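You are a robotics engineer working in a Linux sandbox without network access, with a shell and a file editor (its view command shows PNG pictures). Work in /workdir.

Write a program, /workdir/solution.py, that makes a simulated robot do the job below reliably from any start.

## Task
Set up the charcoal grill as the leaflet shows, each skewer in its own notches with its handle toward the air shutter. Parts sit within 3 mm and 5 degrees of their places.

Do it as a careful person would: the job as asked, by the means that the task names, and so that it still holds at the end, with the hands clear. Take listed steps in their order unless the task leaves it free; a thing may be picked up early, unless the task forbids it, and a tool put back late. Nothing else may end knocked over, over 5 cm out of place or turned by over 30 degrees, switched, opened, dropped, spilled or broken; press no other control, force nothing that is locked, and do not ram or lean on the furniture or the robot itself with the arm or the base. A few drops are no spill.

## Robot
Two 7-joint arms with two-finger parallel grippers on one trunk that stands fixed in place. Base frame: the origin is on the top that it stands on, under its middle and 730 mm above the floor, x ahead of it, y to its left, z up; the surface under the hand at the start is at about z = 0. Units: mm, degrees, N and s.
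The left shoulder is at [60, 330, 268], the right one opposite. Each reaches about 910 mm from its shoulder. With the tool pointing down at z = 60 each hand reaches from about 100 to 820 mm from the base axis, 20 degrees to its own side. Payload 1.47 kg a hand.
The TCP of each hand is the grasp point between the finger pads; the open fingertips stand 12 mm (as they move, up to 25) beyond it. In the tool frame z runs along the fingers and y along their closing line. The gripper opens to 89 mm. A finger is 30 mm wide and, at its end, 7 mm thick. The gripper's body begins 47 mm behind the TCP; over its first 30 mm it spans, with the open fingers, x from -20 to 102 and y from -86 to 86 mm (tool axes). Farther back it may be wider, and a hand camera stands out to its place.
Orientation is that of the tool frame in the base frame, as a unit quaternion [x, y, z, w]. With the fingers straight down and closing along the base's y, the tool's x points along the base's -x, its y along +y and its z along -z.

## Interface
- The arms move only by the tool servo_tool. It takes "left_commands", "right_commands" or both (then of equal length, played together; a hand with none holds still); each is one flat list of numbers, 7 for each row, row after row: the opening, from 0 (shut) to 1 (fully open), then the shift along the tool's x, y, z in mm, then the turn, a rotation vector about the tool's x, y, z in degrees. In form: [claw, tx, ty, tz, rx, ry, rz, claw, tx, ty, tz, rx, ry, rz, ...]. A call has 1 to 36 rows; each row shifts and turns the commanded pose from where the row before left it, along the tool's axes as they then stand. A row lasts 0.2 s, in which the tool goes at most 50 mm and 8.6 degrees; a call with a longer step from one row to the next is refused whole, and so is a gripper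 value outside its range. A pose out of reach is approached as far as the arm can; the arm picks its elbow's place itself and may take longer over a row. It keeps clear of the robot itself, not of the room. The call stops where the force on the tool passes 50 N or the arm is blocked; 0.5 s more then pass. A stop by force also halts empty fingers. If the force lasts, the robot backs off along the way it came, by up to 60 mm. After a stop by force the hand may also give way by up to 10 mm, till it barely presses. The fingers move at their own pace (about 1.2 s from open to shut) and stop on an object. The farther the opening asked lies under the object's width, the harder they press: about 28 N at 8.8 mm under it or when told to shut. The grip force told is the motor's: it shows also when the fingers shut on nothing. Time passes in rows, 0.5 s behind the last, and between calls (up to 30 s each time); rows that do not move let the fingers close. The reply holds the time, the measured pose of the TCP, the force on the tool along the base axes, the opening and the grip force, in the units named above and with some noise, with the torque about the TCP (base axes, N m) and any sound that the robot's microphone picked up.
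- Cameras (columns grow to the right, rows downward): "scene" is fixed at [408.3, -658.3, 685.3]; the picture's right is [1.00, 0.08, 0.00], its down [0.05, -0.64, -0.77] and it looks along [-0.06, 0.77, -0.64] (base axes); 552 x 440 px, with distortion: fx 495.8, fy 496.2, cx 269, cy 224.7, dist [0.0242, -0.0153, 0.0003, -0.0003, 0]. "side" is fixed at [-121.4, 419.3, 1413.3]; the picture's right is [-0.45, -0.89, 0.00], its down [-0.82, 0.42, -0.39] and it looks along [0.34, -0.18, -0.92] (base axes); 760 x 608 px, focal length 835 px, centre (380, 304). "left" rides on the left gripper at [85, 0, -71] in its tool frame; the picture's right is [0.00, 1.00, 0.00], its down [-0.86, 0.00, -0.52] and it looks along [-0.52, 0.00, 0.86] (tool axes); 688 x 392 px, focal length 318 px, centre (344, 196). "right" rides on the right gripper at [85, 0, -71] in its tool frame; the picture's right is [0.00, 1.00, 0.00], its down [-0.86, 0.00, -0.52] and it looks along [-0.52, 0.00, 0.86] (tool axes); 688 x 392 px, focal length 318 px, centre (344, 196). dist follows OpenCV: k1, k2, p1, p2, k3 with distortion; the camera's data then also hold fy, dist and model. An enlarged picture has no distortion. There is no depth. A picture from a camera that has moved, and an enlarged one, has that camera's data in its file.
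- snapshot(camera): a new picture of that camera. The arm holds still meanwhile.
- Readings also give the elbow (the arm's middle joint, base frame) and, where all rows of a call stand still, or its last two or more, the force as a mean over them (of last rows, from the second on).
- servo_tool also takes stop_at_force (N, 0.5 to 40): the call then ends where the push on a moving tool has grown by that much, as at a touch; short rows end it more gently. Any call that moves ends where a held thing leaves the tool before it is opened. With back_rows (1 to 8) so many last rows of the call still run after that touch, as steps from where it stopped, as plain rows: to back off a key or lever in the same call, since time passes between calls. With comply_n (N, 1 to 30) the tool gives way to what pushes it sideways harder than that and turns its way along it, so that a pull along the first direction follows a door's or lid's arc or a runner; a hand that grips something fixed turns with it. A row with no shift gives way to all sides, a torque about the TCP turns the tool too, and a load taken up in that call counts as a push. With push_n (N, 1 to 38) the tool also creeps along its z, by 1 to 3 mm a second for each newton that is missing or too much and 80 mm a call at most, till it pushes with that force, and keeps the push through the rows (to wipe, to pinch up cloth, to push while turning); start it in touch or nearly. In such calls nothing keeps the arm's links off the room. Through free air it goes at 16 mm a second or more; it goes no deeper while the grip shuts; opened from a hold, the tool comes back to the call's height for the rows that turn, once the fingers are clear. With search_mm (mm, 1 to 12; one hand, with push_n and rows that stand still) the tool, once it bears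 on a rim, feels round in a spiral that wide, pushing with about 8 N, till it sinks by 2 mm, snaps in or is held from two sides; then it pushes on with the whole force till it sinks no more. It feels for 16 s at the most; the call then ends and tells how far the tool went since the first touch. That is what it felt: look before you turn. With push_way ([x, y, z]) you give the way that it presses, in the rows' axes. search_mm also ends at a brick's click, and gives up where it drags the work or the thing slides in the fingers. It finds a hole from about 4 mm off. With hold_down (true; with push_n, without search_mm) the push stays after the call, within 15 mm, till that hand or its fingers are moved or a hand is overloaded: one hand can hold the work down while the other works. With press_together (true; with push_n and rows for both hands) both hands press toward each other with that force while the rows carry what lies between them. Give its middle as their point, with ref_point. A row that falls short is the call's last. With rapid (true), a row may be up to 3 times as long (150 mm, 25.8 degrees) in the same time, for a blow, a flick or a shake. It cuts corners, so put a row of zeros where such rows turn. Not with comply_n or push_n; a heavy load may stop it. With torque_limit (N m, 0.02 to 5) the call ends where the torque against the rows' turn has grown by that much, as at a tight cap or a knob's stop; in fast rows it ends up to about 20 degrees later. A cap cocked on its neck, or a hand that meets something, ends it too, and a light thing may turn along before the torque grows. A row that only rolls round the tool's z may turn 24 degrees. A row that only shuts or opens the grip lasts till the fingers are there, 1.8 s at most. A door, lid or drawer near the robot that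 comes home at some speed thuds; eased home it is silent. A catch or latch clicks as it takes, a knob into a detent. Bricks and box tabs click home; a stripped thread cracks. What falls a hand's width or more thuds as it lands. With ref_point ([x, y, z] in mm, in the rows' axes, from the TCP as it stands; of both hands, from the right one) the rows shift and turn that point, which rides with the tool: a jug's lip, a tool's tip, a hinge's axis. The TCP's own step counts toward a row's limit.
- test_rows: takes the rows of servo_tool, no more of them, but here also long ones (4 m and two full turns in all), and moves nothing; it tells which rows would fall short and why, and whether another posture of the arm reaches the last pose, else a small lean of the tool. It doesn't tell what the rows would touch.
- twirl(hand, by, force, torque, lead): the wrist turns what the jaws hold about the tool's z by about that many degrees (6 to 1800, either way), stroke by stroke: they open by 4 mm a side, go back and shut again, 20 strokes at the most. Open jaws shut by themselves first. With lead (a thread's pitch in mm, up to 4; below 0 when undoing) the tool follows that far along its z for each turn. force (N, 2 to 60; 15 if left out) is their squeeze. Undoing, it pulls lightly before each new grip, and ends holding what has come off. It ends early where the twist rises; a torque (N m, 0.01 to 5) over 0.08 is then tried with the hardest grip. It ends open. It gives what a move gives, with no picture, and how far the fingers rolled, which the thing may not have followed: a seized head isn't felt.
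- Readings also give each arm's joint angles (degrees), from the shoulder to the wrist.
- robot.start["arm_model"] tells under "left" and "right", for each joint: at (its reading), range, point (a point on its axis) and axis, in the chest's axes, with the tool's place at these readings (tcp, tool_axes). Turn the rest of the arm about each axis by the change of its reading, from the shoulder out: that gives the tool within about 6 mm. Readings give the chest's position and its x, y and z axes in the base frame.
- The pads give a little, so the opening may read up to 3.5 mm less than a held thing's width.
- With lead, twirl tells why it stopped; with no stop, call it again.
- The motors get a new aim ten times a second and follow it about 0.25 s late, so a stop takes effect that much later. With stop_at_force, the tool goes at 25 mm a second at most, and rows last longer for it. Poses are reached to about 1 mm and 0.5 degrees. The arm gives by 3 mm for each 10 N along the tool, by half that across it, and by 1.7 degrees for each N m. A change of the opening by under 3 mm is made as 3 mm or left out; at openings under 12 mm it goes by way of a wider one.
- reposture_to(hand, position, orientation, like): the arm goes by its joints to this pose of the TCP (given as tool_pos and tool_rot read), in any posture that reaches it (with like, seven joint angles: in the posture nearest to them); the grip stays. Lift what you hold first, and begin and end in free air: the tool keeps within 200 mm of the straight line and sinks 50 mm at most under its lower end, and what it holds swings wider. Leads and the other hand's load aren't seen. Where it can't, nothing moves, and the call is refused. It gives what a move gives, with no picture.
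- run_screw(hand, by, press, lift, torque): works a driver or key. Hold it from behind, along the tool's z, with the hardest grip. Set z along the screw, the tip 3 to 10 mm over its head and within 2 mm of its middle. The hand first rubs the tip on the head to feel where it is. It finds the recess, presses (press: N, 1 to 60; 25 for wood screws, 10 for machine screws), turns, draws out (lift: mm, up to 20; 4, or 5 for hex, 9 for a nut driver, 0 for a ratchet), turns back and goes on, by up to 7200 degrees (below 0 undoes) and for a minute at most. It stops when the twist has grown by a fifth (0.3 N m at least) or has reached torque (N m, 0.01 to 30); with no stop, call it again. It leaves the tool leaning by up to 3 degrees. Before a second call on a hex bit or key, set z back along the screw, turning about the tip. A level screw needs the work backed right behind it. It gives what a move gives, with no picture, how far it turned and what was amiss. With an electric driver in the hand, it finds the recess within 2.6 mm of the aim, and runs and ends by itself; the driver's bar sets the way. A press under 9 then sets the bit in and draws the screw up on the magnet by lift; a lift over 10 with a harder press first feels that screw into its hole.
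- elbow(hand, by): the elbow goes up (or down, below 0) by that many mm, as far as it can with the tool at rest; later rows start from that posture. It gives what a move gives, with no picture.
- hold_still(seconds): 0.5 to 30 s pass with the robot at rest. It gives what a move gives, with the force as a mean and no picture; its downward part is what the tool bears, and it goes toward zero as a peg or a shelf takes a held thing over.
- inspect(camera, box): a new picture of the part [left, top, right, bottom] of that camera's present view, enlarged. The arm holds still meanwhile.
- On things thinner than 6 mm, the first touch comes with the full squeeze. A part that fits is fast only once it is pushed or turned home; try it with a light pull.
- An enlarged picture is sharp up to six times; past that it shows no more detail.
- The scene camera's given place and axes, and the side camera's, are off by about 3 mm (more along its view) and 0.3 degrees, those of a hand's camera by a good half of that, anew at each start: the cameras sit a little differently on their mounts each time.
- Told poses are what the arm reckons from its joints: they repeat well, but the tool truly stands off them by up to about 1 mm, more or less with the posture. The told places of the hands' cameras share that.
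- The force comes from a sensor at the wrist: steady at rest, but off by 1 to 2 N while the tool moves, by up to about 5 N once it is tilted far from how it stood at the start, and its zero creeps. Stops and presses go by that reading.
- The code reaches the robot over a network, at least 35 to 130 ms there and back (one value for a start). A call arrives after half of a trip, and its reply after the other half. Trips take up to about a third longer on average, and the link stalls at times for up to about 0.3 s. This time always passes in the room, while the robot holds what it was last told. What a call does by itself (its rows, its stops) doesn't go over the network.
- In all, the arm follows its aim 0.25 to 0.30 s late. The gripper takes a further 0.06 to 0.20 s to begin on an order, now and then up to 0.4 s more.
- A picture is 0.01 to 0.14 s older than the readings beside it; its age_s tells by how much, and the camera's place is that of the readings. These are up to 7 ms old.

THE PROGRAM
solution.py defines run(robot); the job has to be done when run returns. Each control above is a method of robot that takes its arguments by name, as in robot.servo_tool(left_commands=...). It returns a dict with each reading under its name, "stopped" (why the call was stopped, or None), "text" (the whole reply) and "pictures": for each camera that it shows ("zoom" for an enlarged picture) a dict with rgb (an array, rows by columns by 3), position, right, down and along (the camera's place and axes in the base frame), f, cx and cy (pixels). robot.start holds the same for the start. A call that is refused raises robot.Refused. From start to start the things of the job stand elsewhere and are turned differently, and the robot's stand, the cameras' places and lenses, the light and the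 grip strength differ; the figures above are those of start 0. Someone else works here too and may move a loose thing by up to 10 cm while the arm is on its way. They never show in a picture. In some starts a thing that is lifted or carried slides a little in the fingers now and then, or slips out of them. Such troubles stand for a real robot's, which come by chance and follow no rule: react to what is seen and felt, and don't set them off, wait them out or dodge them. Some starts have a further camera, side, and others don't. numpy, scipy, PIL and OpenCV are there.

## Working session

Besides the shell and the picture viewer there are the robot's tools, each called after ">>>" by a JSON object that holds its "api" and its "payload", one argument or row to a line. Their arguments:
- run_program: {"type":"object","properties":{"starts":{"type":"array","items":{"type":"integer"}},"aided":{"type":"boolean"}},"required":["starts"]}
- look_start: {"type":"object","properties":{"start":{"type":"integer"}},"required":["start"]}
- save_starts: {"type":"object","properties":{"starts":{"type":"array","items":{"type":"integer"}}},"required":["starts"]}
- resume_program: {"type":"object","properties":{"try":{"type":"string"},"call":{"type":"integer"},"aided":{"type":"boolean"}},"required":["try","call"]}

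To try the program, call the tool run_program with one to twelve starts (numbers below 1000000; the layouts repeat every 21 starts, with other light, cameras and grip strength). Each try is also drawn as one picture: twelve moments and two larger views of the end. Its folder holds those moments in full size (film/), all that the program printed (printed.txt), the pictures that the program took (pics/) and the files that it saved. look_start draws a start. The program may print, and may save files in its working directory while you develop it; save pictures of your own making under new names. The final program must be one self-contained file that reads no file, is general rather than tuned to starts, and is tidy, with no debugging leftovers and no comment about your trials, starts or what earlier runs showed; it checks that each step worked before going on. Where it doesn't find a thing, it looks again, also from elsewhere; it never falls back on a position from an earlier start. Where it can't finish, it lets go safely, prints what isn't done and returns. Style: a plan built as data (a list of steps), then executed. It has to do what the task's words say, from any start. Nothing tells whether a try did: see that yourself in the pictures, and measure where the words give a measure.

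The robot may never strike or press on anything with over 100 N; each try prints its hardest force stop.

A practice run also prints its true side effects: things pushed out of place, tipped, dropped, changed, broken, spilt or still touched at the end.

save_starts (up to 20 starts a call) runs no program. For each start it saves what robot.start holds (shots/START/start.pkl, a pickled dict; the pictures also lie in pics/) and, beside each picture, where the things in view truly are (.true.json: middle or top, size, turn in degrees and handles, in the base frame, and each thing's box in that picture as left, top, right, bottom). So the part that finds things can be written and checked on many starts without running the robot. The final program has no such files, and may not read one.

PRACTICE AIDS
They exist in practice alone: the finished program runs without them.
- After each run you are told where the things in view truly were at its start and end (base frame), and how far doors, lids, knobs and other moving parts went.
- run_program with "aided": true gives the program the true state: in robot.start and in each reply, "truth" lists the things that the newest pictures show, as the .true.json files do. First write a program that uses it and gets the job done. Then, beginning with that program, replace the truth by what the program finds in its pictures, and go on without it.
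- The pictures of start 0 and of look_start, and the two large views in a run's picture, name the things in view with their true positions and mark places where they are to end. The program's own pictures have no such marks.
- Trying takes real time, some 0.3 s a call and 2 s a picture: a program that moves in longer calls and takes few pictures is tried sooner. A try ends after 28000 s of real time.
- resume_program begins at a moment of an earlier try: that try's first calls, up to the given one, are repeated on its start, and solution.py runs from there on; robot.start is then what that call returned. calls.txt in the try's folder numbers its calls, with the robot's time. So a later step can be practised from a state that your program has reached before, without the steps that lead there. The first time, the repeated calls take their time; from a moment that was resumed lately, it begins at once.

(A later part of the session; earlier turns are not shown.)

>>> {"api": "run_program", "payload": {
  "starts": [1,2,3,4,5,6,7,8,10,11],
  "aided": true
}}

```text
start 1: the program ran to its end; ended at 154 s after 107 calls; force stops 0; side effects: none; picture: runs/008_start1/film.png
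truly, at the start (base frame, mm): clay table grill middle [324.0, 239.0, 62.0], turned -97.0 degrees; iron fire grate middle [82.0, 538.0, 16.0], turned 112.0 degrees; air shutter middle [544.0, 183.0, 4.0], turned 26.0 degrees; notched rail middle [342.0, 572.0, 20.0], turned -97.0 degrees; charcoal stick middle [349.0, -217.0, 13.0], turned -86.0 degrees; notched rail middle [390.0, 566.0, 20.0], turned -97.0 degrees; charcoal stick middle [442.0, -72.0, 13.0], turned 157.0 degrees; chicken skewer middle [191.0, -92.0, 21.0], turned -106.0 degrees; pepper skewer middle [187.0, -230.0, 17.0], turned 23.0 degrees; meatball skewer middle [205.0, 1.0, 21.0], turned -116.0 degrees; shutter stand middle [445.0, 15.0, 20.0], turned -90.0 degrees; skewer plate middle [204.0, -95.0, 5.0], turned -106.0 degrees
truly, at the end (base frame, mm): clay table grill middle [324.0, 239.0, 62.0], turned -97.0 degrees; iron fire grate middle [82.0, 538.0, 16.0], turned 112.0 degrees; air shutter middle [544.0, 183.0, 4.0], turned 26.0 degrees; notched rail middle [342.0, 572.0, 20.0], turned -97.0 degrees; charcoal stick middle [349.0, -217.0, 13.0], turned -86.0 degrees; notched rail middle [390.0, 566.0, 20.0], turned -97.0 degrees; charcoal stick middle [442.0, -72.0, 13.0], turned 157.0 degrees; chicken skewer middle [191.0, -92.0, 21.0], turned -106.0 degrees; pepper skewer middle [187.0, -230.0, 17.0], turned 23.0 degrees; meatball skewer middle [205.0, 1.0, 21.0], turned -116.0 degrees
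NO WAY right
REFUSED right it found no way there; nothing moved [ 53.   9.   4. 106.  31.  47. -66.] [  70.   26.    0.   77.    0.   77. -116.]

start 2: the program ran to its end; ended at 156 s after 107 calls; force stops 0; side effects: none; picture: runs/008_start2/film.png
truly, at the start (base frame, mm): clay table grill middle [249.0, 237.0, 62.0], turned -77.0 degrees; iron fire grate middle [101.0, 587.0, 16.0], turned -48.0 degrees; air shutter middle [415.0, 130.0, 4.0], turned -174.0 degrees; notched rail middle [322.0, 566.0, 20.0], turned -81.0 degrees; charcoal stick middle [509.0, 122.0, 13.0], turned -62.0 degrees; notched rail middle [463.0, 460.0, 12.0], turned -83.0 degrees; charcoal stick middle [414.0, -91.0, 13.0], turned 72.0 degrees; chicken skewer middle [181.0, -155.0, 21.0], turned -118.0 degrees; pepper skewer middle [634.0, 15.0, 13.0], turned 148.0 degrees; meatball skewer middle [496.0, 217.0, 13.0], turned 92.0 degrees; leaflet middle [620.0, 526.0, 133.0], turned -90.0 degrees; shutter stand middle [445.0, 15.0, 20.0], turned -90.0 degrees; rail holder middle [346.0, 570.0, 9.0], turned -81.0 degrees; skewer plate middle [261.0, -76.0, 5.0], turned -98.0 degrees
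truly, at the end (base frame, mm): clay table grill middle [249.0, 237.0, 62.0], turned -77.0 degrees; iron fire grate middle [101.0, 587.0, 16.0], turned -48.0 degrees; air shutter middle [415.0, 130.0, 4.0], turned -174.0 degrees; notched rail middle [322.0, 566.0, 20.0], turned -81.0 degrees; charcoal stick middle [509.0, 122.0, 13.0], turned -62.0 degrees; notched rail middle [463.0, 460.0, 12.0], turned -83.0 degrees; charcoal stick middle [414.0, -91.0, 13.0], turned 72.0 degrees; chicken skewer middle [181.0, -155.0, 21.0], turned -118.0 degrees; pepper skewer middle [634.0, 15.0, 13.0], turned 148.0 degrees; meatball skewer middle [496.0, 217.0, 13.0], turned 92.0 degrees; rail holder middle [346.0, 570.0, 9.0], turned -81.0 degrees
NO WAY right
NO WAY right

start 3: the program ran to its end; ended at 158 s after 108 calls; force stops 0; side effects: none; picture: runs/008_start3/film.png
truly, at the start (base frame, mm): clay table grill middle [291.0, 243.0, 62.0], turned -94.0 degrees; iron fire grate middle [117.0, 562.0, 16.0], turned -146.0 degrees; air shutter middle [401.0, -239.0, 4.0], turned 66.0 degrees; notched rail middle [303.0, 610.0, 20.0], turned -93.0 degrees; charcoal stick middle [490.0, -126.0, 13.0], turned -94.0 degrees; notched rail middle [450.0, 591.0, 12.0], turned 72.0 degrees; charcoal stick middle [645.0, -76.0, 13.0], turned -100.0 degrees; chicken skewer middle [462.0, 265.0, 13.0], turned -3.0 degrees; pepper skewer middle [141.0, 53.0, 13.0], turned 161.0 degrees; meatball skewer middle [572.0, 8.0, 13.0], turned -8.0 degrees; shutter stand middle [445.0, 15.0, 20.0], turned -90.0 degrees; skewer plate middle [295.0, -60.0, 5.0], turned -90.0 degrees; leaflet middle [632.0, 394.0, 133.0], turned -84.0 degrees
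truly, at the end (base frame, mm): clay table grill middle [291.0, 243.0, 62.0], turned -94.0 degrees; iron fire grate middle [117.0, 562.0, 16.0], turned -146.0 degrees; air shutter middle [401.0, -239.0, 4.0], turned 66.0 degrees; notched rail middle [303.0, 610.0, 20.0], turned -93.0 degrees; charcoal stick middle [490.0, -126.0, 13.0], turned -94.0 degrees; notched rail middle [450.0, 591.0, 12.0], turned 72.0 degrees; charcoal stick middle [645.0, -76.0, 13.0], turned -100.0 degrees; chicken skewer middle [462.0, 265.0, 13.0], turned -3.0 degrees; pepper skewer middle [141.0, 53.0, 13.0], turned 161.0 degrees; meatball skewer middle [572.0, 8.0, 13.0], turned -8.0 degrees; rail holder middle [327.0, 608.0, 9.0], turned -93.0 degrees
NO WAY right

start 4: the program ran to its end; ended at 143 s after 102 calls; force stops 0; side effects: none; picture: runs/008_start4/film.png
truly, at the start (base frame, mm): clay table grill middle [298.0, 271.0, 62.0], turned -161.0 degrees; iron fire grate middle [138.0, 595.0, 16.0], turned 99.0 degrees; air shutter middle [611.0, 153.0, 4.0], turned -55.0 degrees; notched rail middle [380.0, 582.0, 20.0], turned -83.0 degrees; charcoal stick middle [544.0, 5.0, 13.0], turned 168.0 degrees; notched rail middle [428.0, 588.0, 20.0], turned -83.0 degrees; charcoal stick middle [417.0, -267.0, 13.0], turned -172.0 degrees; chicken skewer middle [296.0, -222.0, 13.0], turned 92.0 degrees; pepper skewer middle [302.0, 102.0, 13.0], turned 97.0 degrees; meatball skewer middle [208.0, -28.0, 21.0], turned -78.0 degrees; shutter stand middle [445.0, 15.0, 20.0], turned -90.0 degrees; skewer plate middle [237.0, -91.0, 5.0], turned -78.0 degrees
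truly, at the end (base frame, mm): clay table grill middle [298.0, 271.0, 62.0], turned -161.0 degrees; iron fire grate middle [138.0, 595.0, 16.0], turned 99.0 degrees; air shutter middle [611.0, 153.0, 4.0], turned -55.0 degrees; notched rail middle [380.0, 582.0, 20.0], turned -83.0 degrees; charcoal stick middle [544.0, 5.0, 13.0], turned 168.0 degrees; notched rail middle [428.0, 588.0, 20.0], turned -83.0 degrees; charcoal stick middle [417.0, -267.0, 13.0], turned -172.0 degrees; chicken skewer middle [296.0, -222.0, 13.0], turned 92.0 degrees; pepper skewer middle [302.0, 102.0, 13.0], turned 97.0 degrees; meatball skewer middle [208.0, -28.0, 21.0], turned -78.0 degrees
NO WAY right

start 5: the program ran to its end; ended at 162 s after 107 calls; force stops 0; side effects: none; picture: runs/008_start5/film.png
truly, at the start (base frame, mm): clay table grill middle [296.0, 256.0, 62.0], turned -91.0 degrees; iron fire grate middle [159.0, 588.0, 16.0], turned 100.0 degrees; air shutter middle [522.0, 180.0, 4.0], turned 4.0 degrees; notched rail middle [257.0, 643.0, 12.0], turned -84.0 degrees; charcoal stick middle [588.0, 64.0, 13.0], turned -20.0 degrees; notched rail middle [438.0, 279.0, 12.0], turned 92.0 degrees; charcoal stick middle [551.0, -89.0, 13.0], turned -81.0 degrees; chicken skewer middle [356.0, -127.0, 13.0], turned -173.0 degrees; pepper skewer middle [250.0, -177.0, 22.0], turned -142.0 degrees; meatball skewer middle [173.0, 11.0, 24.0], turned 119.0 degrees; shutter stand middle [445.0, 15.0, 20.0], turned -90.0 degrees; skewer plate middle [237.0, -72.0, 5.0], turned -88.0 degrees; leaflet middle [623.0, 528.0, 133.0], turned -82.0 degrees; rail holder middle [375.0, 550.0, 9.0], turned -90.0 degrees
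truly, at the end (base frame, mm): clay table grill middle [296.0, 256.0, 62.0], turned -91.0 degrees; iron fire grate middle [159.0, 588.0, 16.0], turned 100.0 degrees; air shutter middle [522.0, 180.0, 4.0], turned 4.0 degrees; notched rail middle [257.0, 643.0, 12.0], turned -84.0 degrees; charcoal stick middle [588.0, 64.0, 13.0], turned -20.0 degrees; notched rail middle [438.0, 279.0, 12.0], turned 92.0 degrees; charcoal stick middle [551.0, -89.0, 13.0], turned -81.0 degrees; chicken skewer middle [356.0, -127.0, 13.0], turned -173.0 degrees; pepper skewer middle [250.0, -177.0, 22.0], turned -142.0 degrees; meatball skewer middle [173.0, 11.0, 24.0], turned 119.0 degrees
NO WAY right

start 6: the program ran to its end; ended at 163 s after 100 calls; force stops 0; side effects: none; picture: runs/008_start6/film.png
truly, at the start (base frame, mm): clay table grill middle [257.0, 248.0, 62.0], turned -92.0 degrees; iron fire grate middle [106.0, 595.0, 16.0], turned -22.0 degrees; air shutter middle [255.0, -235.0, 4.0], turned 141.0 degrees; notched rail middle [481.0, 357.0, 12.0], turned 80.0 degrees; charcoal stick middle [403.0, 148.0, 13.0], turned -114.0 degrees; notched rail middle [464.0, 644.0, 12.0], turned 83.0 degrees; charcoal stick middle [502.0, -126.0, 13.0], turned 148.0 degrees; chicken skewer middle [397.0, -187.0, 13.0], turned 6.0 degrees; pepper skewer middle [165.0, -80.0, 20.0], turned 100.0 degrees; meatball skewer middle [187.0, 65.0, 13.0], turned -103.0 degrees; skewer plate middle [249.0, -80.0, 5.0], turned -95.0 degrees; shutter stand middle [445.0, 15.0, 20.0], turned -90.0 degrees
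truly, at the end (base frame, mm): clay table grill middle [257.0, 248.0, 62.0], turned -92.0 degrees; iron fire grate middle [106.0, 595.0, 16.0], turned -22.0 degrees; air shutter middle [255.0, -235.0, 4.0], turned 141.0 degrees; notched rail middle [481.0, 357.0, 12.0], turned 80.0 degrees; charcoal stick middle [403.0, 148.0, 13.0], turned -114.0 degrees; notched rail middle [464.0, 644.0, 12.0], turned 83.0 degrees; charcoal stick middle [502.0, -126.0, 13.0], turned 148.0 degrees; chicken skewer middle [397.0, -187.0, 13.0], turned 6.0 degrees; pepper skewer middle [165.0, -80.0, 20.0], turned 100.0 degrees; meatball skewer middle [187.0, 65.0, 13.0], turned -103.0 degrees
NO WAY right
NO WAY right

start 7: the program ran to its end; ended at 161 s after 106 calls; force stops 0; side effects: none; picture: runs/008_start7/film.png
truly, at the start (base frame, mm): clay table grill middle [244.0, 192.0, 62.0], turned -99.0 degrees; iron fire grate middle [146.0, 518.0, 16.0], turned 63.0 degrees; air shutter middle [502.0, 17.0, 4.0], turned -158.0 degrees; notched rail middle [334.0, 515.0, 20.0], turned -81.0 degrees; charcoal stick middle [449.0, -132.0, 13.0], turned 28.0 degrees; notched rail middle [382.0, 522.0, 20.0], turned -81.0 degrees; charcoal stick middle [490.0, -54.0, 13.0], turned -164.0 degrees; chicken skewer middle [229.0, -85.0, 21.0], turned -79.0 degrees; pepper skewer middle [191.0, -219.0, 21.0], turned 91.0 degrees; meatball skewer middle [465.0, 162.0, 13.0], turned -74.0 degrees; shutter stand middle [395.0, -35.0, 20.0], turned -90.0 degrees; skewer plate middle [232.0, -158.0, 5.0], turned -93.0 degrees
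truly, at the end (base frame, mm): clay table grill middle [244.0, 192.0, 62.0], turned -99.0 degrees; iron fire grate middle [146.0, 518.0, 16.0], turned 63.0 degrees; air shutter middle [502.0, 17.0, 4.0], turned -158.0 degrees; notched rail middle [334.0, 515.0, 20.0], turned -81.0 degrees; charcoal stick middle [449.0, -132.0, 13.0], turned 28.0 degrees; notched rail middle [382.0, 522.0, 20.0], turned -81.0 degrees; charcoal stick middle [490.0, -54.0, 13.0], turned -164.0 degrees; chicken skewer middle [229.0, -85.0, 21.0], turned -79.0 degrees; pepper skewer middle [191.0, -219.0, 21.0], turned 91.0 degrees; meatball skewer middle [465.0, 162.0, 13.0], turned -74.0 degrees
NO WAY right

start 8: the program ran to its end; ended at 160 s after 107 calls; force stops 0; side effects: none; picture: runs/008_start8/film.png
truly, at the start (base frame, mm): clay table grill middle [268.0, 190.0, 62.0], turned -89.0 degrees; iron fire grate middle [207.0, 576.0, 16.0], turned 37.0 degrees; air shutter middle [570.0, 71.0, 4.0], turned 172.0 degrees; notched rail middle [395.0, 521.0, 20.0], turned -81.0 degrees; charcoal stick middle [557.0, -124.0, 13.0], turned -90.0 degrees; notched rail middle [442.0, 529.0, 20.0], turned -81.0 degrees; charcoal stick middle [484.0, -160.0, 13.0], turned -7.0 degrees; chicken skewer middle [258.0, -115.0, 21.0], turned -88.0 degrees; pepper skewer middle [544.0, -258.0, 13.0], turned -92.0 degrees; meatball skewer middle [241.0, -24.0, 21.0], turned -87.0 degrees; shutter stand middle [445.0, -35.0, 20.0], turned -90.0 degrees; skewer plate middle [259.0, -90.0, 5.0], turned -87.0 degrees; leaflet middle [634.0, 400.0, 133.0], turned -84.0 degrees
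truly, at the end (base frame, mm): clay table grill middle [268.0, 190.0, 62.0], turned -89.0 degrees; iron fire grate middle [207.0, 576.0, 16.0], turned 37.0 degrees; air shutter middle [570.0, 71.0, 4.0], turned 172.0 degrees; notched rail middle [395.0, 521.0, 20.0], turned -81.0 degrees; charcoal stick middle [557.0, -124.0, 13.0], turned -90.0 degrees; notched rail middle [442.0, 529.0, 20.0], turned -81.0 degrees; charcoal stick middle [484.0, -160.0, 13.0], turned -7.0 degrees; chicken skewer middle [258.0, -115.0, 21.0], turned -88.0 degrees; pepper skewer middle [544.0, -258.0, 13.0], turned -92.0 degrees; meatball skewer middle [241.0, -24.0, 21.0], turned -87.0 degrees
NO WAY right

start 10: the program ran to its end; ended at 144 s after 94 calls; force stops 0; side effects: none; picture: runs/008_start10/film.png
truly, at the start (base frame, mm): clay table grill middle [251.0, 241.0, 62.0], turned -107.0 degrees; iron fire grate middle [191.0, 522.0, 16.0], turned 167.0 degrees; air shutter middle [577.0, -33.0, 4.0], turned 154.0 degrees; notched rail middle [351.0, 550.0, 20.0], turned -90.0 degrees; charcoal stick middle [561.0, -111.0, 13.0], turned -171.0 degrees; notched rail middle [457.0, 527.0, 12.0], turned -87.0 degrees; charcoal stick middle [452.0, -209.0, 13.0], turned 84.0 degrees; chicken skewer middle [555.0, 229.0, 13.0], turned 137.0 degrees; pepper skewer middle [177.0, -109.0, 17.0], turned -116.0 degrees; meatball skewer middle [288.0, -267.0, 13.0], turned -142.0 degrees; skewer plate middle [271.0, -57.0, 5.0], turned -88.0 degrees; shutter stand middle [445.0, 15.0, 20.0], turned -90.0 degrees
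truly, at the end (base frame, mm): clay table grill middle [251.0, 241.0, 62.0], turned -107.0 degrees; iron fire grate middle [191.0, 522.0, 16.0], turned 167.0 degrees; air shutter middle [577.0, -33.0, 4.0], turned 154.0 degrees; notched rail middle [351.0, 550.0, 20.0], turned -90.0 degrees; charcoal stick middle [561.0, -111.0, 13.0], turned -171.0 degrees; notched rail middle [457.0, 527.0, 12.0], turned -87.0 degrees; charcoal stick middle [452.0, -209.0, 13.0], turned 84.0 degrees; chicken skewer middle [555.0, 229.0, 13.0], turned 137.0 degrees; pepper skewer middle [177.0, -109.0, 17.0], turned -116.0 degrees; meatball skewer middle [288.0, -267.0, 13.0], turned -142.0 degrees
NO WAY right
NO WAY right
NO WAY right

start 11: the program ran to its end; ended at 149 s after 103 calls; force stops 0; side effects: none; picture: runs/008_start11/film.png
truly, at the start (base frame, mm): clay table grill middle [276.0, 236.0, 62.0], turned 92.0 degrees; iron fire grate middle [121.0, 567.0, 16.0], turned 102.0 degrees; air shutter middle [518.0, 135.0, 4.0], turned 132.0 degrees; notched rail middle [456.0, 472.0, 12.0], turned 87.0 degrees; charcoal stick middle [484.0, -155.0, 13.0], turned -100.0 degrees; notched rail middle [251.0, 569.0, 12.0], turned 83.0 degrees; charcoal stick middle [405.0, -109.0, 13.0], turned 71.0 degrees; chicken skewer middle [262.0, -53.0, 21.0], turned -89.0 degrees; pepper skewer middle [226.0, -187.0, 13.0], turned 90.0 degrees; meatball skewer middle [260.0, 14.0, 21.0], turned -89.0 degrees; shutter stand middle [445.0, 15.0, 20.0], turned -90.0 degrees; skewer plate middle [276.0, -53.0, 5.0], turned -89.0 degrees; leaflet middle [609.0, 502.0, 133.0], turned -84.0 degrees; rail holder middle [375.0, 550.0, 9.0], turned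 -90.0 degrees
truly, at the end (base frame, mm): clay table grill middle [276.0, 236.0, 62.0], turned 92.0 degrees; iron fire grate middle [121.0, 567.0, 16.0], turned 102.0 degrees; air shutter middle [518.0, 135.0, 4.0], turned 132.0 degrees; notched rail middle [456.0, 472.0, 12.0], turned 87.0 degrees; charcoal stick middle [484.0, -155.0, 13.0], turned -100.0 degrees; notched rail middle [251.0, 569.0, 12.0], turned 83.0 degrees; charcoal stick middle [405.0, -109.0, 13.0], turned 71.0 degrees; chicken skewer middle [262.0, -53.0, 21.0], turned -89.0 degrees; pepper skewer middle [226.0, -187.0, 13.0], turned 90.0 degrees; meatball skewer middle [260.0, 14.0, 21.0], turned -89.0 degrees
NO WAY right
```

```bash
cd /workdir; ls; ls src dev runs v | head -100; cat src/a_geometry.py src/e_arm.py
```

```text
dev
pics
runs
shots
solution.py
src
start0
v
dev:
base.py
g1.py
geofit.py
k0.py
mont.py
survey_tail.py
tr.py

runs:
003_start0
004_start0
005_start9
006_start9
007_start0
007_start9
008_start1
008_start10
008_start11
008_start2
008_start3
008_start4
008_start5
008_start6
008_start7
008_start8

src:
a_geometry.py
e_arm.py

v:
m.png
m2.png
scene0.png
scene1.png
scene2.png
scene3.png
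import itertools
import math

import cv2
import numpy as np
from numpy.linalg import inv, norm
from scipy.spatial.transform import Rotation


# ---------------------------------------------------------------- geometry (mm, degrees; poses are 4 x 4)

def unit(v):
    v = np.asarray(v, float)
    return v / np.maximum(norm(v, axis=-1, keepdims=True), 1e-9)


def pose(at=(0, 0, 0), x=0.0, y=0.0, z=0.0):
    """The pose at a point, turned about the fixed x, y and z axes in that order."""
    T = np.eye(4)
    T[:3, :3] = Rotation.from_euler('xyz', [x, y, z], degrees=True).as_matrix()
    T[:3, 3] = at
    return T


def frame(at, *axes):
    """The pose at a point whose axes are nearest to the three given ones."""
    u, _, vt = np.linalg.svd(np.column_stack(axes))
    T = np.eye(4)
    T[:3, :3], T[:3, 3] = u @ vt, at
    return T


def nudge(step):
    """The pose made of a shift and a rotation vector in degrees."""
    T = np.eye(4)
    T[:3, :3], T[:3, 3] = Rotation.from_rotvec(step[3:], degrees=True).as_matrix(), step[:3]
    return T


def offset(A, B):
    """The shift and rotation vector that lead from A to B, in A's axes."""
    D = inv(A) @ B
    return np.r_[D[:3, 3], Rotation.from_matrix(D[:3, :3]).as_rotvec(degrees=True)]


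def raised(T, by):
    return pose((0, 0, by)) @ T


def apply(T, points):
    return np.asarray(points, float) @ np.swapaxes(T[..., :3, :3], -1, -2) + (T[:3, 3] if T.ndim == 2 else T[:, None, :3, 3])


def heading(v):
    return math.degrees(math.atan2(v[1], v[0]))


def box(x, y, z, bevel=0.0):
    """A box from its three ranges; a single number is a range to both sides of zero."""
    ranges = np.array([(-r, r) if np.isscalar(r) else sorted(r) for r in (x, y, z)], float)
    return np.r_[ranges.mean(1), np.ptp(ranges, axis=1) / 2, bevel]


def mirrored(b, axes):
    """A box together with its mirror images along the named axes."""
    signs = itertools.product(*[(1, -1) if a in axes else (1,) for a in 'xyz'])
    return [np.r_[b[:3] * s, b[3:]] for s in signs]


def distance_to(boxes, points):
    """Signed distance from each point to the nearest of the boxes."""
    q = np.abs(points[..., None, :] - boxes[:, :3]) - boxes[:, 3:6]
    return (norm(np.maximum(q, 0), axis=-1) + np.minimum(q.max(-1), 0)).min(-1)


def hidden_by(boxes, points, eye, grow=0.0):
    """Which of the points the boxes hide from the eye."""
    ray = (eye - points)[:, None, :]
    ray = np.where(np.abs(ray) < 1e-6, 1e-6, ray)
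    middle, half = (boxes[:, :3] - points[:, None, :]) / ray, (boxes[:, 3:6] + grow) / np.abs(ray)
    return (np.maximum((middle - half).max(-1), 0) < np.minimum((middle + half).min(-1), 1)).any(-1)


# ---------------------------------------------------------------- the robot's body

DOWN = pose(y=180)
CAMERA = frame([85, 0, -71], [0, 1, 0], [-.856, 0, -.517], [-.517, 0, .856])
FULL_OPENING = 88.8
TABLE = (np.eye(4), np.array([box(2000, 2000, (-200, 0))]))
ROOM = (np.eye(4), np.array([box((735, 1000), 2000, (0, 1500)),         # the wall behind the table
                             box((-120, 55), 55, (0, 125)), box(30, 30, (0, 1200))]))   # the trunk


def fingertip(opening):
    """How far the fingertips stand beyond the TCP; they swing on 55 mm links."""
    return math.sqrt(55 ** 2 - (opening / 2 - 8.9) ** 2) - 30


def finger_boxes(opening):
    half, tip = opening / 2, fingertip(opening)
    return np.array(mirrored(box(15.5, (half, half + 7), (tip - 41, tip)), 'y')
                    + mirrored(box(12, (half, half + 14), (tip - 41, tip - 11)), 'y')
                    + mirrored(box(14, (max(half - 8, 3), half + 24), (-47, tip - 41)), 'y'))


def surface_points(boxes, spacing):
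    points = []
    for b in boxes:
        grid = np.stack(np.meshgrid(*[np.linspace(-1, 1, int(2 * h / spacing) + 2) for h in b[3:6]]), -1).reshape(-1, 3)
        points.append(b[:3] + b[3:6] * grid[np.abs(grid).max(1) > 0.999])
    return np.vstack(points)


def hand_points(opening):
    """Points over the gripper, in tool axes, with the room that each one needs."""
    elbow = 52 + 0.4 * opening
    body = mirrored(box(7, (40, elbow), (-80, -36 - 0.28 * opening)), 'y') + [
        box(27, 53, (-100, -46)), box(38, 53, (-150, -100)), box((-58, -30), 24, (-123, -84))]
    camera = apply(CAMERA, surface_points([box(15, 15, (-29, 0))], 15))
    fingers, rest = surface_points(finger_boxes(opening), 11), np.vstack([surface_points(body, 24), camera])
    return np.vstack([fingers, rest]), np.r_[np.zeros(len(fingers)), np.full(len(rest), 5.0)]


def clearance(obstacles, points, radii=0.0, enough=40.0):
    """For each row of points, how far they all stay from the obstacles, each a pose and its boxes."""
    radii = np.broadcast_to(radii, points.shape[:2])
    middles = points.mean(1)
    spans = (norm(points - middles[:, None], axis=-1) + radii).max(1)
    least = np.full(len(points), enough)
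    for T, boxes in obstacles:
        low, high = (boxes[:, :3] - boxes[:, 3:6]).min(0), (boxes[:, :3] + boxes[:, 3:6]).max(0)
        bounds, back = np.r_[(low + high) / 2, (high - low) / 2][None], inv(T)
        rows = np.flatnonzero(distance_to(bounds, apply(back, middles)) - spans < least)
        if len(rows):
            local = apply(back, points[rows])
            gaps = distance_to(bounds, local) - radii[rows]
            near = gaps < least[rows, None]
            gaps[near] = distance_to(boxes, local[near]) - radii[rows][near]
            least[rows] = np.minimum(least[rows], gaps.min(1))
    return least


class Arm:
    """Kinematics of one arm, for many postures at once."""

    def __init__(self, model, chest):
        self.reading = np.array(model['at'])
        self.low, self.high = np.array(model['range']).T
        self.points, self.axes = np.array(model['point']) + chest, unit(model['axis'])
        self.tool = frame(np.array(model['tcp']) + chest, *model['tool_axes'])
        self.shoulder, self.sense = self.points[0], np.sign(self.axes[0, 2])
        self.column = (pose(self.shoulder * [1, 1, 0]), np.array([box(64, 48, (0, 330)), box(48, 64, (0, 330))]))

    def forward(self, joints):
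        """The tool's poses, and a point and the direction of every joint's axis."""
        turns = np.radians(np.atleast_2d(joints) - self.reading)[..., None, None]
        T = np.tile(np.eye(4), (len(turns), 1, 1))
        points, axes = [], []
        for i, (point, axis) in enumerate(zip(self.points, self.axes)):
            K, R = np.cross(np.eye(3), axis), T[:, :3, :3].copy()
            points.append(R @ point + T[:, :3, 3])
            axes.append(R @ axis)
            T[:, :3, :3] = R @ (np.eye(3) + np.sin(turns[:, i]) * K + (1 - np.cos(turns[:, i])) * (K @ K))
            T[:, :3, 3] = points[-1] - T[:, :3, :3] @ point
        return T @ self.tool, np.stack(points, 1), np.stack(axes, 1)

    def solve(self, goals, near=None):
        """Joint angles for the goals, with the elbow up, and the strain of each posture (inf: out of reach)."""
        goals = np.reshape(goals, (-1, 4, 4))
        if near is None:
            wrist = goals[:, :3, 3] - 247 * goals[:, :3, 2] - self.shoulder
            q = np.tile([0., -20, 0, 120, 0, 80, 0], (len(goals), 1))
            q[:, 0] = self.sense * np.degrees(np.arctan2(wrist[:, 1], wrist[:, 0]))
            D = np.swapaxes(self.forward(q)[0][:, :3, :3], 1, 2) @ goals[:, :3, :3]
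            q[:, 6] = self.sense * np.degrees(np.arctan2(D[:, 1, 0] - D[:, 0, 1], D[:, 0, 0] + D[:, 1, 1]))
        else:
            q = np.array(np.broadcast_to(near, (len(goals), 7)))
        for i in range(30):
            T, points, axes = self.forward(q)
            turn = Rotation.from_matrix(goals[:, :3, :3] @ np.swapaxes(T[:, :3, :3], 1, 2)).as_rotvec()
            error = np.hstack([goals[:, :3, 3] - T[:, :3, 3], 250 * turn])[..., None]
            Jt = np.radians(np.concatenate([np.cross(axes, T[:, None, :3, 3] - points), 250 * axes], 2))
            J = np.swapaxes(Jt, 1, 2)
            inverse = Jt @ inv(J @ Jt + 0.03 * np.eye(6))
            wish = (-q * [0, 0, 0.6, 0, 0, 0, 0] + 2 * (np.clip(q, self.low + 8, self.high - 8) - q) * [1, 1, 1, 1, 1, 1, 0])
            wish = wish[..., None] * (i < 25)
            step = (inverse @ (error - J @ wish) + wish)[..., 0]
            q += step / np.maximum(1, np.abs(step).max(1, keepdims=True) / 25)
            q[:, :6] = np.clip(q[:, :6], self.low[:6], self.high[:6])
        if near is None:
            q[:, 6] = (q[:, 6] + 180) % 360 - 180
        spare = np.minimum(q - self.low, self.high - q)
        strain = ((np.maximum([30, 20, 30, 12, 30, 30, 35] - spare, 0) / [20, 12, 20, 8, 20, 20, 20]) ** 2).sum(1)
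        strain += (np.maximum(50 - q[:, 3], 0) / 15) ** 2 + (np.maximum(25 - q[:, 5], 0) / 20) ** 2
        strain += (q[:, 2] / 60) ** 2 + (q[:, 4] / 90) ** 2
        reached = (norm(error[..., 0], axis=1) < 0.5) & (spare.min(1) > 1.5) & (spare[:, 6] > 10) & (q[:, 3] > 30)
        return q, np.where(reached, strain, np.inf)

    def link_spheres(self, joints):
        """The tool's poses, and balls that cover the arm from the upper arm to the gripper."""
        T, points, axes = self.forward(joints)
        shoulder, elbow, wrist = points[:, 1], points[:, 3], points[:, 5]
        forearm = axes[:, 4] * np.sign(((wrist - elbow) * axes[:, 4]).sum(1, keepdims=True))
        balls = [((shoulder + elbow) / 2, 100), (elbow, 110)]
        balls += [(wrist - back * forearm, radius) for back, radius in ((0, 75), (70, 80), (140, 85), (210, 75), (280, 80))]
        balls += [(T[:, :3, 3] - back * T[:, :3, 2], 52) for back in (170, 215, 260)]
        return T, np.stack([b[0] for b in balls], 1), np.array([b[1] for b in balls], float)


def view(eye, target, toward):
    """The tool's pose that looks from eye at target, with the fingers on the side of the heading toward."""
    along = unit(np.subtract(target, eye))
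    right = unit(np.cross(pose(z=toward)[:3, 0], along))
    return frame(eye, right, np.cross(along, right), along) @ inv(CAMERA)
```

```bash
cd /workdir; cat dev/survey_tail.py; cat dev/tr.py; cat dev/mont.py
```

```text
GRILL_BOX=np.array([box(150,88,(0,12)),box(136,77,(0,123))])
def truth_obstacles(truth):
    obs=[]
    for t in truth:
        s=np.array(t['size'])/2
        if t['name']=='leaflet':
            obs.append((pose([*t['centre'][:2],0],z=t['yaw'])@pose([0,-96.5,0],x=54),np.array([box(210,(0,327),(-100,0))])))
        elif t['name']=='air shutter': obs.append((pose(t['centre'],z=t['yaw']),np.array([box(33,48,27)])))
        else: obs.append((pose(t['centre'],z=t['yaw']),np.array([box(*s)])))
    return obs
class Bot:
    def __init__(s, robot):
        s.r = robot; s.last = robot.start
        s.arm = {h: Arm(robot.start['arm_model'][h], np.array(robot.start['chest position'])) for h in ('left', 'right')}
        s.truth={}; s.note(robot.start); s.log=[]
    def note(s,r):
        seen={}
        for t in r.get('truth') or []: seen.setdefault(t['name'],[]).append(t)
        for n,l in seen.items():
            if len(l)>=len(s.truth.get(n,[])): s.truth[n]=l
    def pose(s, h):
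        T = np.eye(4); T[:3, 3] = s.last[h+'_tool_pos']; T[:3, :3] = Rotation.from_quat(s.last[h+'_tool_rot']).as_matrix(); return T
    def q(s, h): return np.array(s.last[h+'_joint angles'])
    def clear(s,h,Q):
        A=s.arm[h]; T,B,r=A.link_spheres(Q); P,pr=hand_points(88.8); o='left' if h=='right' else 'right'
        To,Bo,ro=s.arm[o].link_spheres(s.q(o))
        other=[(np.eye(4),np.array([np.r_[b,[.8*x]*3,0] for b,x in zip(Bo[0],ro)])),(To[0],np.array([box((-60,110),88,(-150,25))])),s.arm[o].column]
        obs=[TABLE,ROOM]+other+truth_obstacles(sum(s.truth.values(),[]))
        if 'leaflet' not in s.truth: obs.append((np.eye(4),np.array([box((540,740),800,(0,270))])))
        return np.minimum(clearance(obs+[A.column],apply(T,P),pr),clearance(obs,B,r))
    def path(s,h,q0,q1):
        A=s.arm[h]
        def ok(a,b):
            c=s.clear(h,np.linspace(a,b,int(np.abs(b-a).max()/4)+2)); return c.min()>=min(15,c[0]-1,c[-1]-1)
        if ok(q0,q1): return [q1]
        for j2,j4 in ((-30,130),(-50,140),(-10,110),(-40,110),(-60,160)):
            for f in (.5,.2,.8):
                v=q0+(q1-q0)*f; v[1:6]=[j2,0,j4,0,180-j4-j2]
                if ok(q0,v) and ok(v,q1): return [v,q1]
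            v=q0.copy(); v[1:6]=[j2,0,j4,0,180-j4-j2]; w=q1.copy(); w[1:6]=v[1:6]
            if ok(q0,v) and ok(v,w) and ok(w,q1): return [v,w,q1]
    def go(s,h,goals):
        A=s.arm[h]; Q,st=A.solve(goals); goals=np.reshape(goals,(-1,4,4))
        c=s.clear(h,Q)
        for i in np.argsort(st+np.arange(len(st))*.3):
            if st[i]>4 or c[i]<20: continue
            p=s.path(h,s.q(h),Q[i])
            if not p: continue
            t0=s.last['clock']; q=s.q(h)
            try:
                for w in p:
                    n=int(np.abs((w-q)/[1,1,1,1,1,1,2.5]).max()/70)+1
                    for k in range(1,n+1):
                        v=q+(w-q)*k/n; T=goals[i] if (w is p[-1] and k==n) else A.forward(v)[0][0]
                        s.last=s.r.reposture_to(hand=h,position=T[:3,3].tolist(),orientation=Rotation.from_matrix(T[:3,:3]).as_quat().tolist(),like=v.tolist())
                        if s.last['stopped']: print('STOP',s.last['stopped'])
                    q=w
            except s.r.Refused as e:
                print('REFUSED',h,e,q.round(),v.round()); continue

            return True
        print('NO WAY',h); return False
    def shot(s,h,tag,zooms=()):
        s.last=s.r.hold_still(seconds=1.0)
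        r=s.r.snapshot(camera=h); s.note(r); s.keep(h,tag,r['pictures'][h],r)
        C = inv(s.pose(h)@CAMERA)
        for X, k in zooms:
            X = C@[*X, 1]; u = 344+317.7*X[0]/X[2]; v = 196+317.7*X[1]/X[2]
            w, hh = 344/k, 196/k
            u = np.clip(u, w, 688-w); v = np.clip(v, hh, 392-hh)
            r=s.r.inspect(camera=h, box=[int(u-w), int(v-hh), int(u+w), int(v+hh)]); s.keep(h,tag+'_zoom',r['pictures']['zoom'],r)
    def keep(s,h,tag,pic,r):
        s.log.append(dict(hand=h,tag=tag,shot=pic,tool=s.pose(h),opening=s.last[h+'_grip_width'],truth=r.get('truth'),joints={k:s.q(k) for k in s.arm},keys=list(r)))

def run(robot):
    import pickle
    np.set_printoptions(precision=1,suppress=True,linewidth=200)
    b=Bot(robot)
    park={'left':pose([110,640,380],z=260)@DOWN,'right':pose([110,-640,380],z=100)@DOWN}
    def F(n,i=0):
        g=b.truth[n][i]; M=pose(np.array(g['centre'])*[1,1,0],z=g['yaw']); return lambda *x: apply(M,x)
    def az(h,p): return heading(p-b.arm[h].shoulder)
    b.go('right',park['right'])
    for h,spots in (('left',[(380,-60),(380,250),(340,560)]),('right',[(380,100),(380,-170),(340,-480)])):
        for x,y in spots:
            if b.go(h,[view([x,y,z],[x,y,0],180) for z in (540,500,460)]): b.shot(h,'overview')
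        W=F('clay table grill'); a=az(h,W(0,0,0))
        for rel,lean,d in ((-120,0,300),(-40,31,270),(40,0,280),(120,31,270)):
            goals=[]
            for dr,dl,dd in itertools.product((0,20,-20),(0,12,-12),(0,50)):
                t=a+180+rel+dr; v=apply(pose(z=t),[-math.sin(math.radians(lean+dl)),0,math.cos(math.radians(lean+dl))])
                goals.append(view(W(0,0,100)+v*(d+dd),W(0,0,100),t))
            if b.go(h,goals): b.shot(h,'grill')
        yaw=b.truth['clay table grill'][0]['yaw']
        if b.go(h,[view(W(x,y,z),W(0,-70,60),yaw+t) for x,y,z in ((0,-150,320),(60,-130,330),(-60,-130,330),(0,-100,380)) for t in (90,0,180,-90)]): b.shot(h,'front',[(W(0,-70,55),3)])
        if h=='left' and 'leaflet' in b.truth:
            L=F('leaflet'); t=b.truth['leaflet'][0]['yaw']
            if b.go(h,[view(L(x,y,z),L(150,-55,60),t+tt) for tt in (-90,90) for x,y,z in ((150,-200,300),(100,-180,330),(150,-150,370),(50,-150,400))]): b.shot(h,'leaflet',[(L(153,-53,62),4)])
        for n,i in ([('iron fire grate',0),('notched rail',0),('notched rail',-1)] if h=='left' else [('air shutter',0),('charcoal stick',0),('chicken skewer',0),('pepper skewer',0),('meatball skewer',0)]):
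            if n not in b.truth: continue
            c=F(n,i)(0,0,15); a=az(h,c)
            for rel in ((0,) if 'rail' in n or 'charc' in n else (-50,50)):
                goals=[]
                for dr,lean,d in itertools.product((0,40,-40,90,-90),(22,10,34),(240,290)):
                    t=a+180+rel+dr; v=apply(pose(z=t),[-math.sin(math.radians(lean)),0,math.cos(math.radians(lean))])
                    goals.append(view(c+v*d,c,t))
                if b.go(h,goals): b.shot(h,n)
        b.go(h,park[h])
    pickle.dump(dict(log=b.log,truth=b.truth,start={k:v for k,v in robot.start.items()}),open('survey.pkl','wb'))
import pickle,json,glob,numpy as np,cv2
def start(i): return pickle.load(open(f'/workdir/shots/{i}/start.pkl','rb'))
def truth(i):
    T={}
    for f in glob.glob(f'/workdir/shots/{i}/pics/*.true.json'):
        for t in json.load(open(f))['things']:
            T[(t['name'],tuple(t['centre']))]=t
    return list(T.values())
def proj(p,X):
    X=np.asarray(X,float)-p['position']
    z=X@p['along']; x=X@p['right']/z; y=X@p['down']/z
    if 'dist' in p:
        k1,k2,p1,p2,k3=p['dist']; r=x*x+y*y; k=1+k1*r+k2*r*r+k3*r**3
        x,y=x*k+2*p1*x*y+p2*(r+2*x*x), y*k+p1*(r+2*y*y)+2*p2*x*y
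    return np.stack([p['cx']+p['f']*x,p['cy']+p.get('fy',p['f'])*y],-1)
def loadpic(f):
    p={k:(np.array(v) if isinstance(v,list) else v) for k,v in json.load(open(f[:-4]+'.json')).items()}
    p['rgb']=cv2.imread(f)[:,:,::-1].copy(); return p
def ray(p,uv):
    uv=np.asarray(uv,float)
    return ((uv[...,0:1]-p['cx'])/p['f']*p['right']+(uv[...,1:2]-p['cy'])/p.get('fy',p['f'])*p['down']+p['along'])
def ortho(p,o,ex,ey,xr,yr,s=2.0,grid=10):
    """resample the picture onto the plane o+x*ex+y*ey, y up; with grid ticks"""
    xs=np.arange(xr[0],xr[1],1/s); ys=np.arange(yr[1],yr[0],-1/s)
    X=np.array(o,float)+xs[None,:,None]*np.array(ex,float)+ys[:,None,None]*np.array(ey,float)
    uv=proj(p,X).astype(np.float32)-0.5
    im=cv2.remap(p['rgb'],uv[...,0],uv[...,1],cv2.INTER_CUBIC)[:,:,::-1].copy()
    if grid:
        ov=im.copy()
        for x in range(int(np.ceil(xr[0]/grid))*grid,int(xr[1]),grid):
            u=int(round((x-xr[0])*s)); cv2.line(ov,(u,0),(u,im.shape[0]),(0,0,255) if x%(5*grid)==0 else (255,255,0),1)
        for y in range(int(np.ceil(yr[0]/grid))*grid,int(yr[1]),grid):
            v=int(round((yr[1]-y)*s)); cv2.line(ov,(0,v),(im.shape[1],v),(0,0,255) if y%(5*grid)==0 else (255,255,0),1)
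        im=cv2.addWeighted(im,0.75,ov,0.25,0)
        for x in range(int(np.ceil(xr[0]/grid/5))*grid*5,int(xr[1]),grid*5): cv2.putText(im,str(x),(int((x-xr[0])*s)+2,10),0,0.4,(0,0,255),1)
        for y in range(int(np.ceil(yr[0]/grid/5))*grid*5,int(yr[1]),grid*5): cv2.putText(im,str(y),(0,int((yr[1]-y)*s)-2),0,0.4,(0,0,255),1)
    return im
import sys,cv2,numpy as np
def mont(files,out,cols=2,rot=False,scale=1.0,label=True):
    ims=[]
    for f in files:
        im=cv2.imread(f) if isinstance(f,str) else f.copy()
        if rot: im=im[::-1,::-1].copy()
        if scale!=1: im=cv2.resize(im,None,fx=scale,fy=scale,interpolation=cv2.INTER_AREA if scale<1 else cv2.INTER_CUBIC)
        if label and isinstance(f,str): cv2.putText(im,f.split('/')[-1][:-4],(3,14),0,0.5,(0,0,255),1)
        ims.append(im)
    h=max(i.shape[0] for i in ims); w=max(i.shape[1] for i in ims)
    rows=(len(ims)+cols-1)//cols
    M=np.zeros((rows*h,cols*w,3),np.uint8)
    for k,i in enumerate(ims): M[k//cols*h:k//cols*h+i.shape[0],k%cols*w:k%cols*w+i.shape[1]]=i
    cv2.imwrite(out,M)
if __name__=='__main__':
    a=sys.argv[1:]
    mont(a[4:],a[0],int(a[1]),a[2]=='r',float(a[3]))
```

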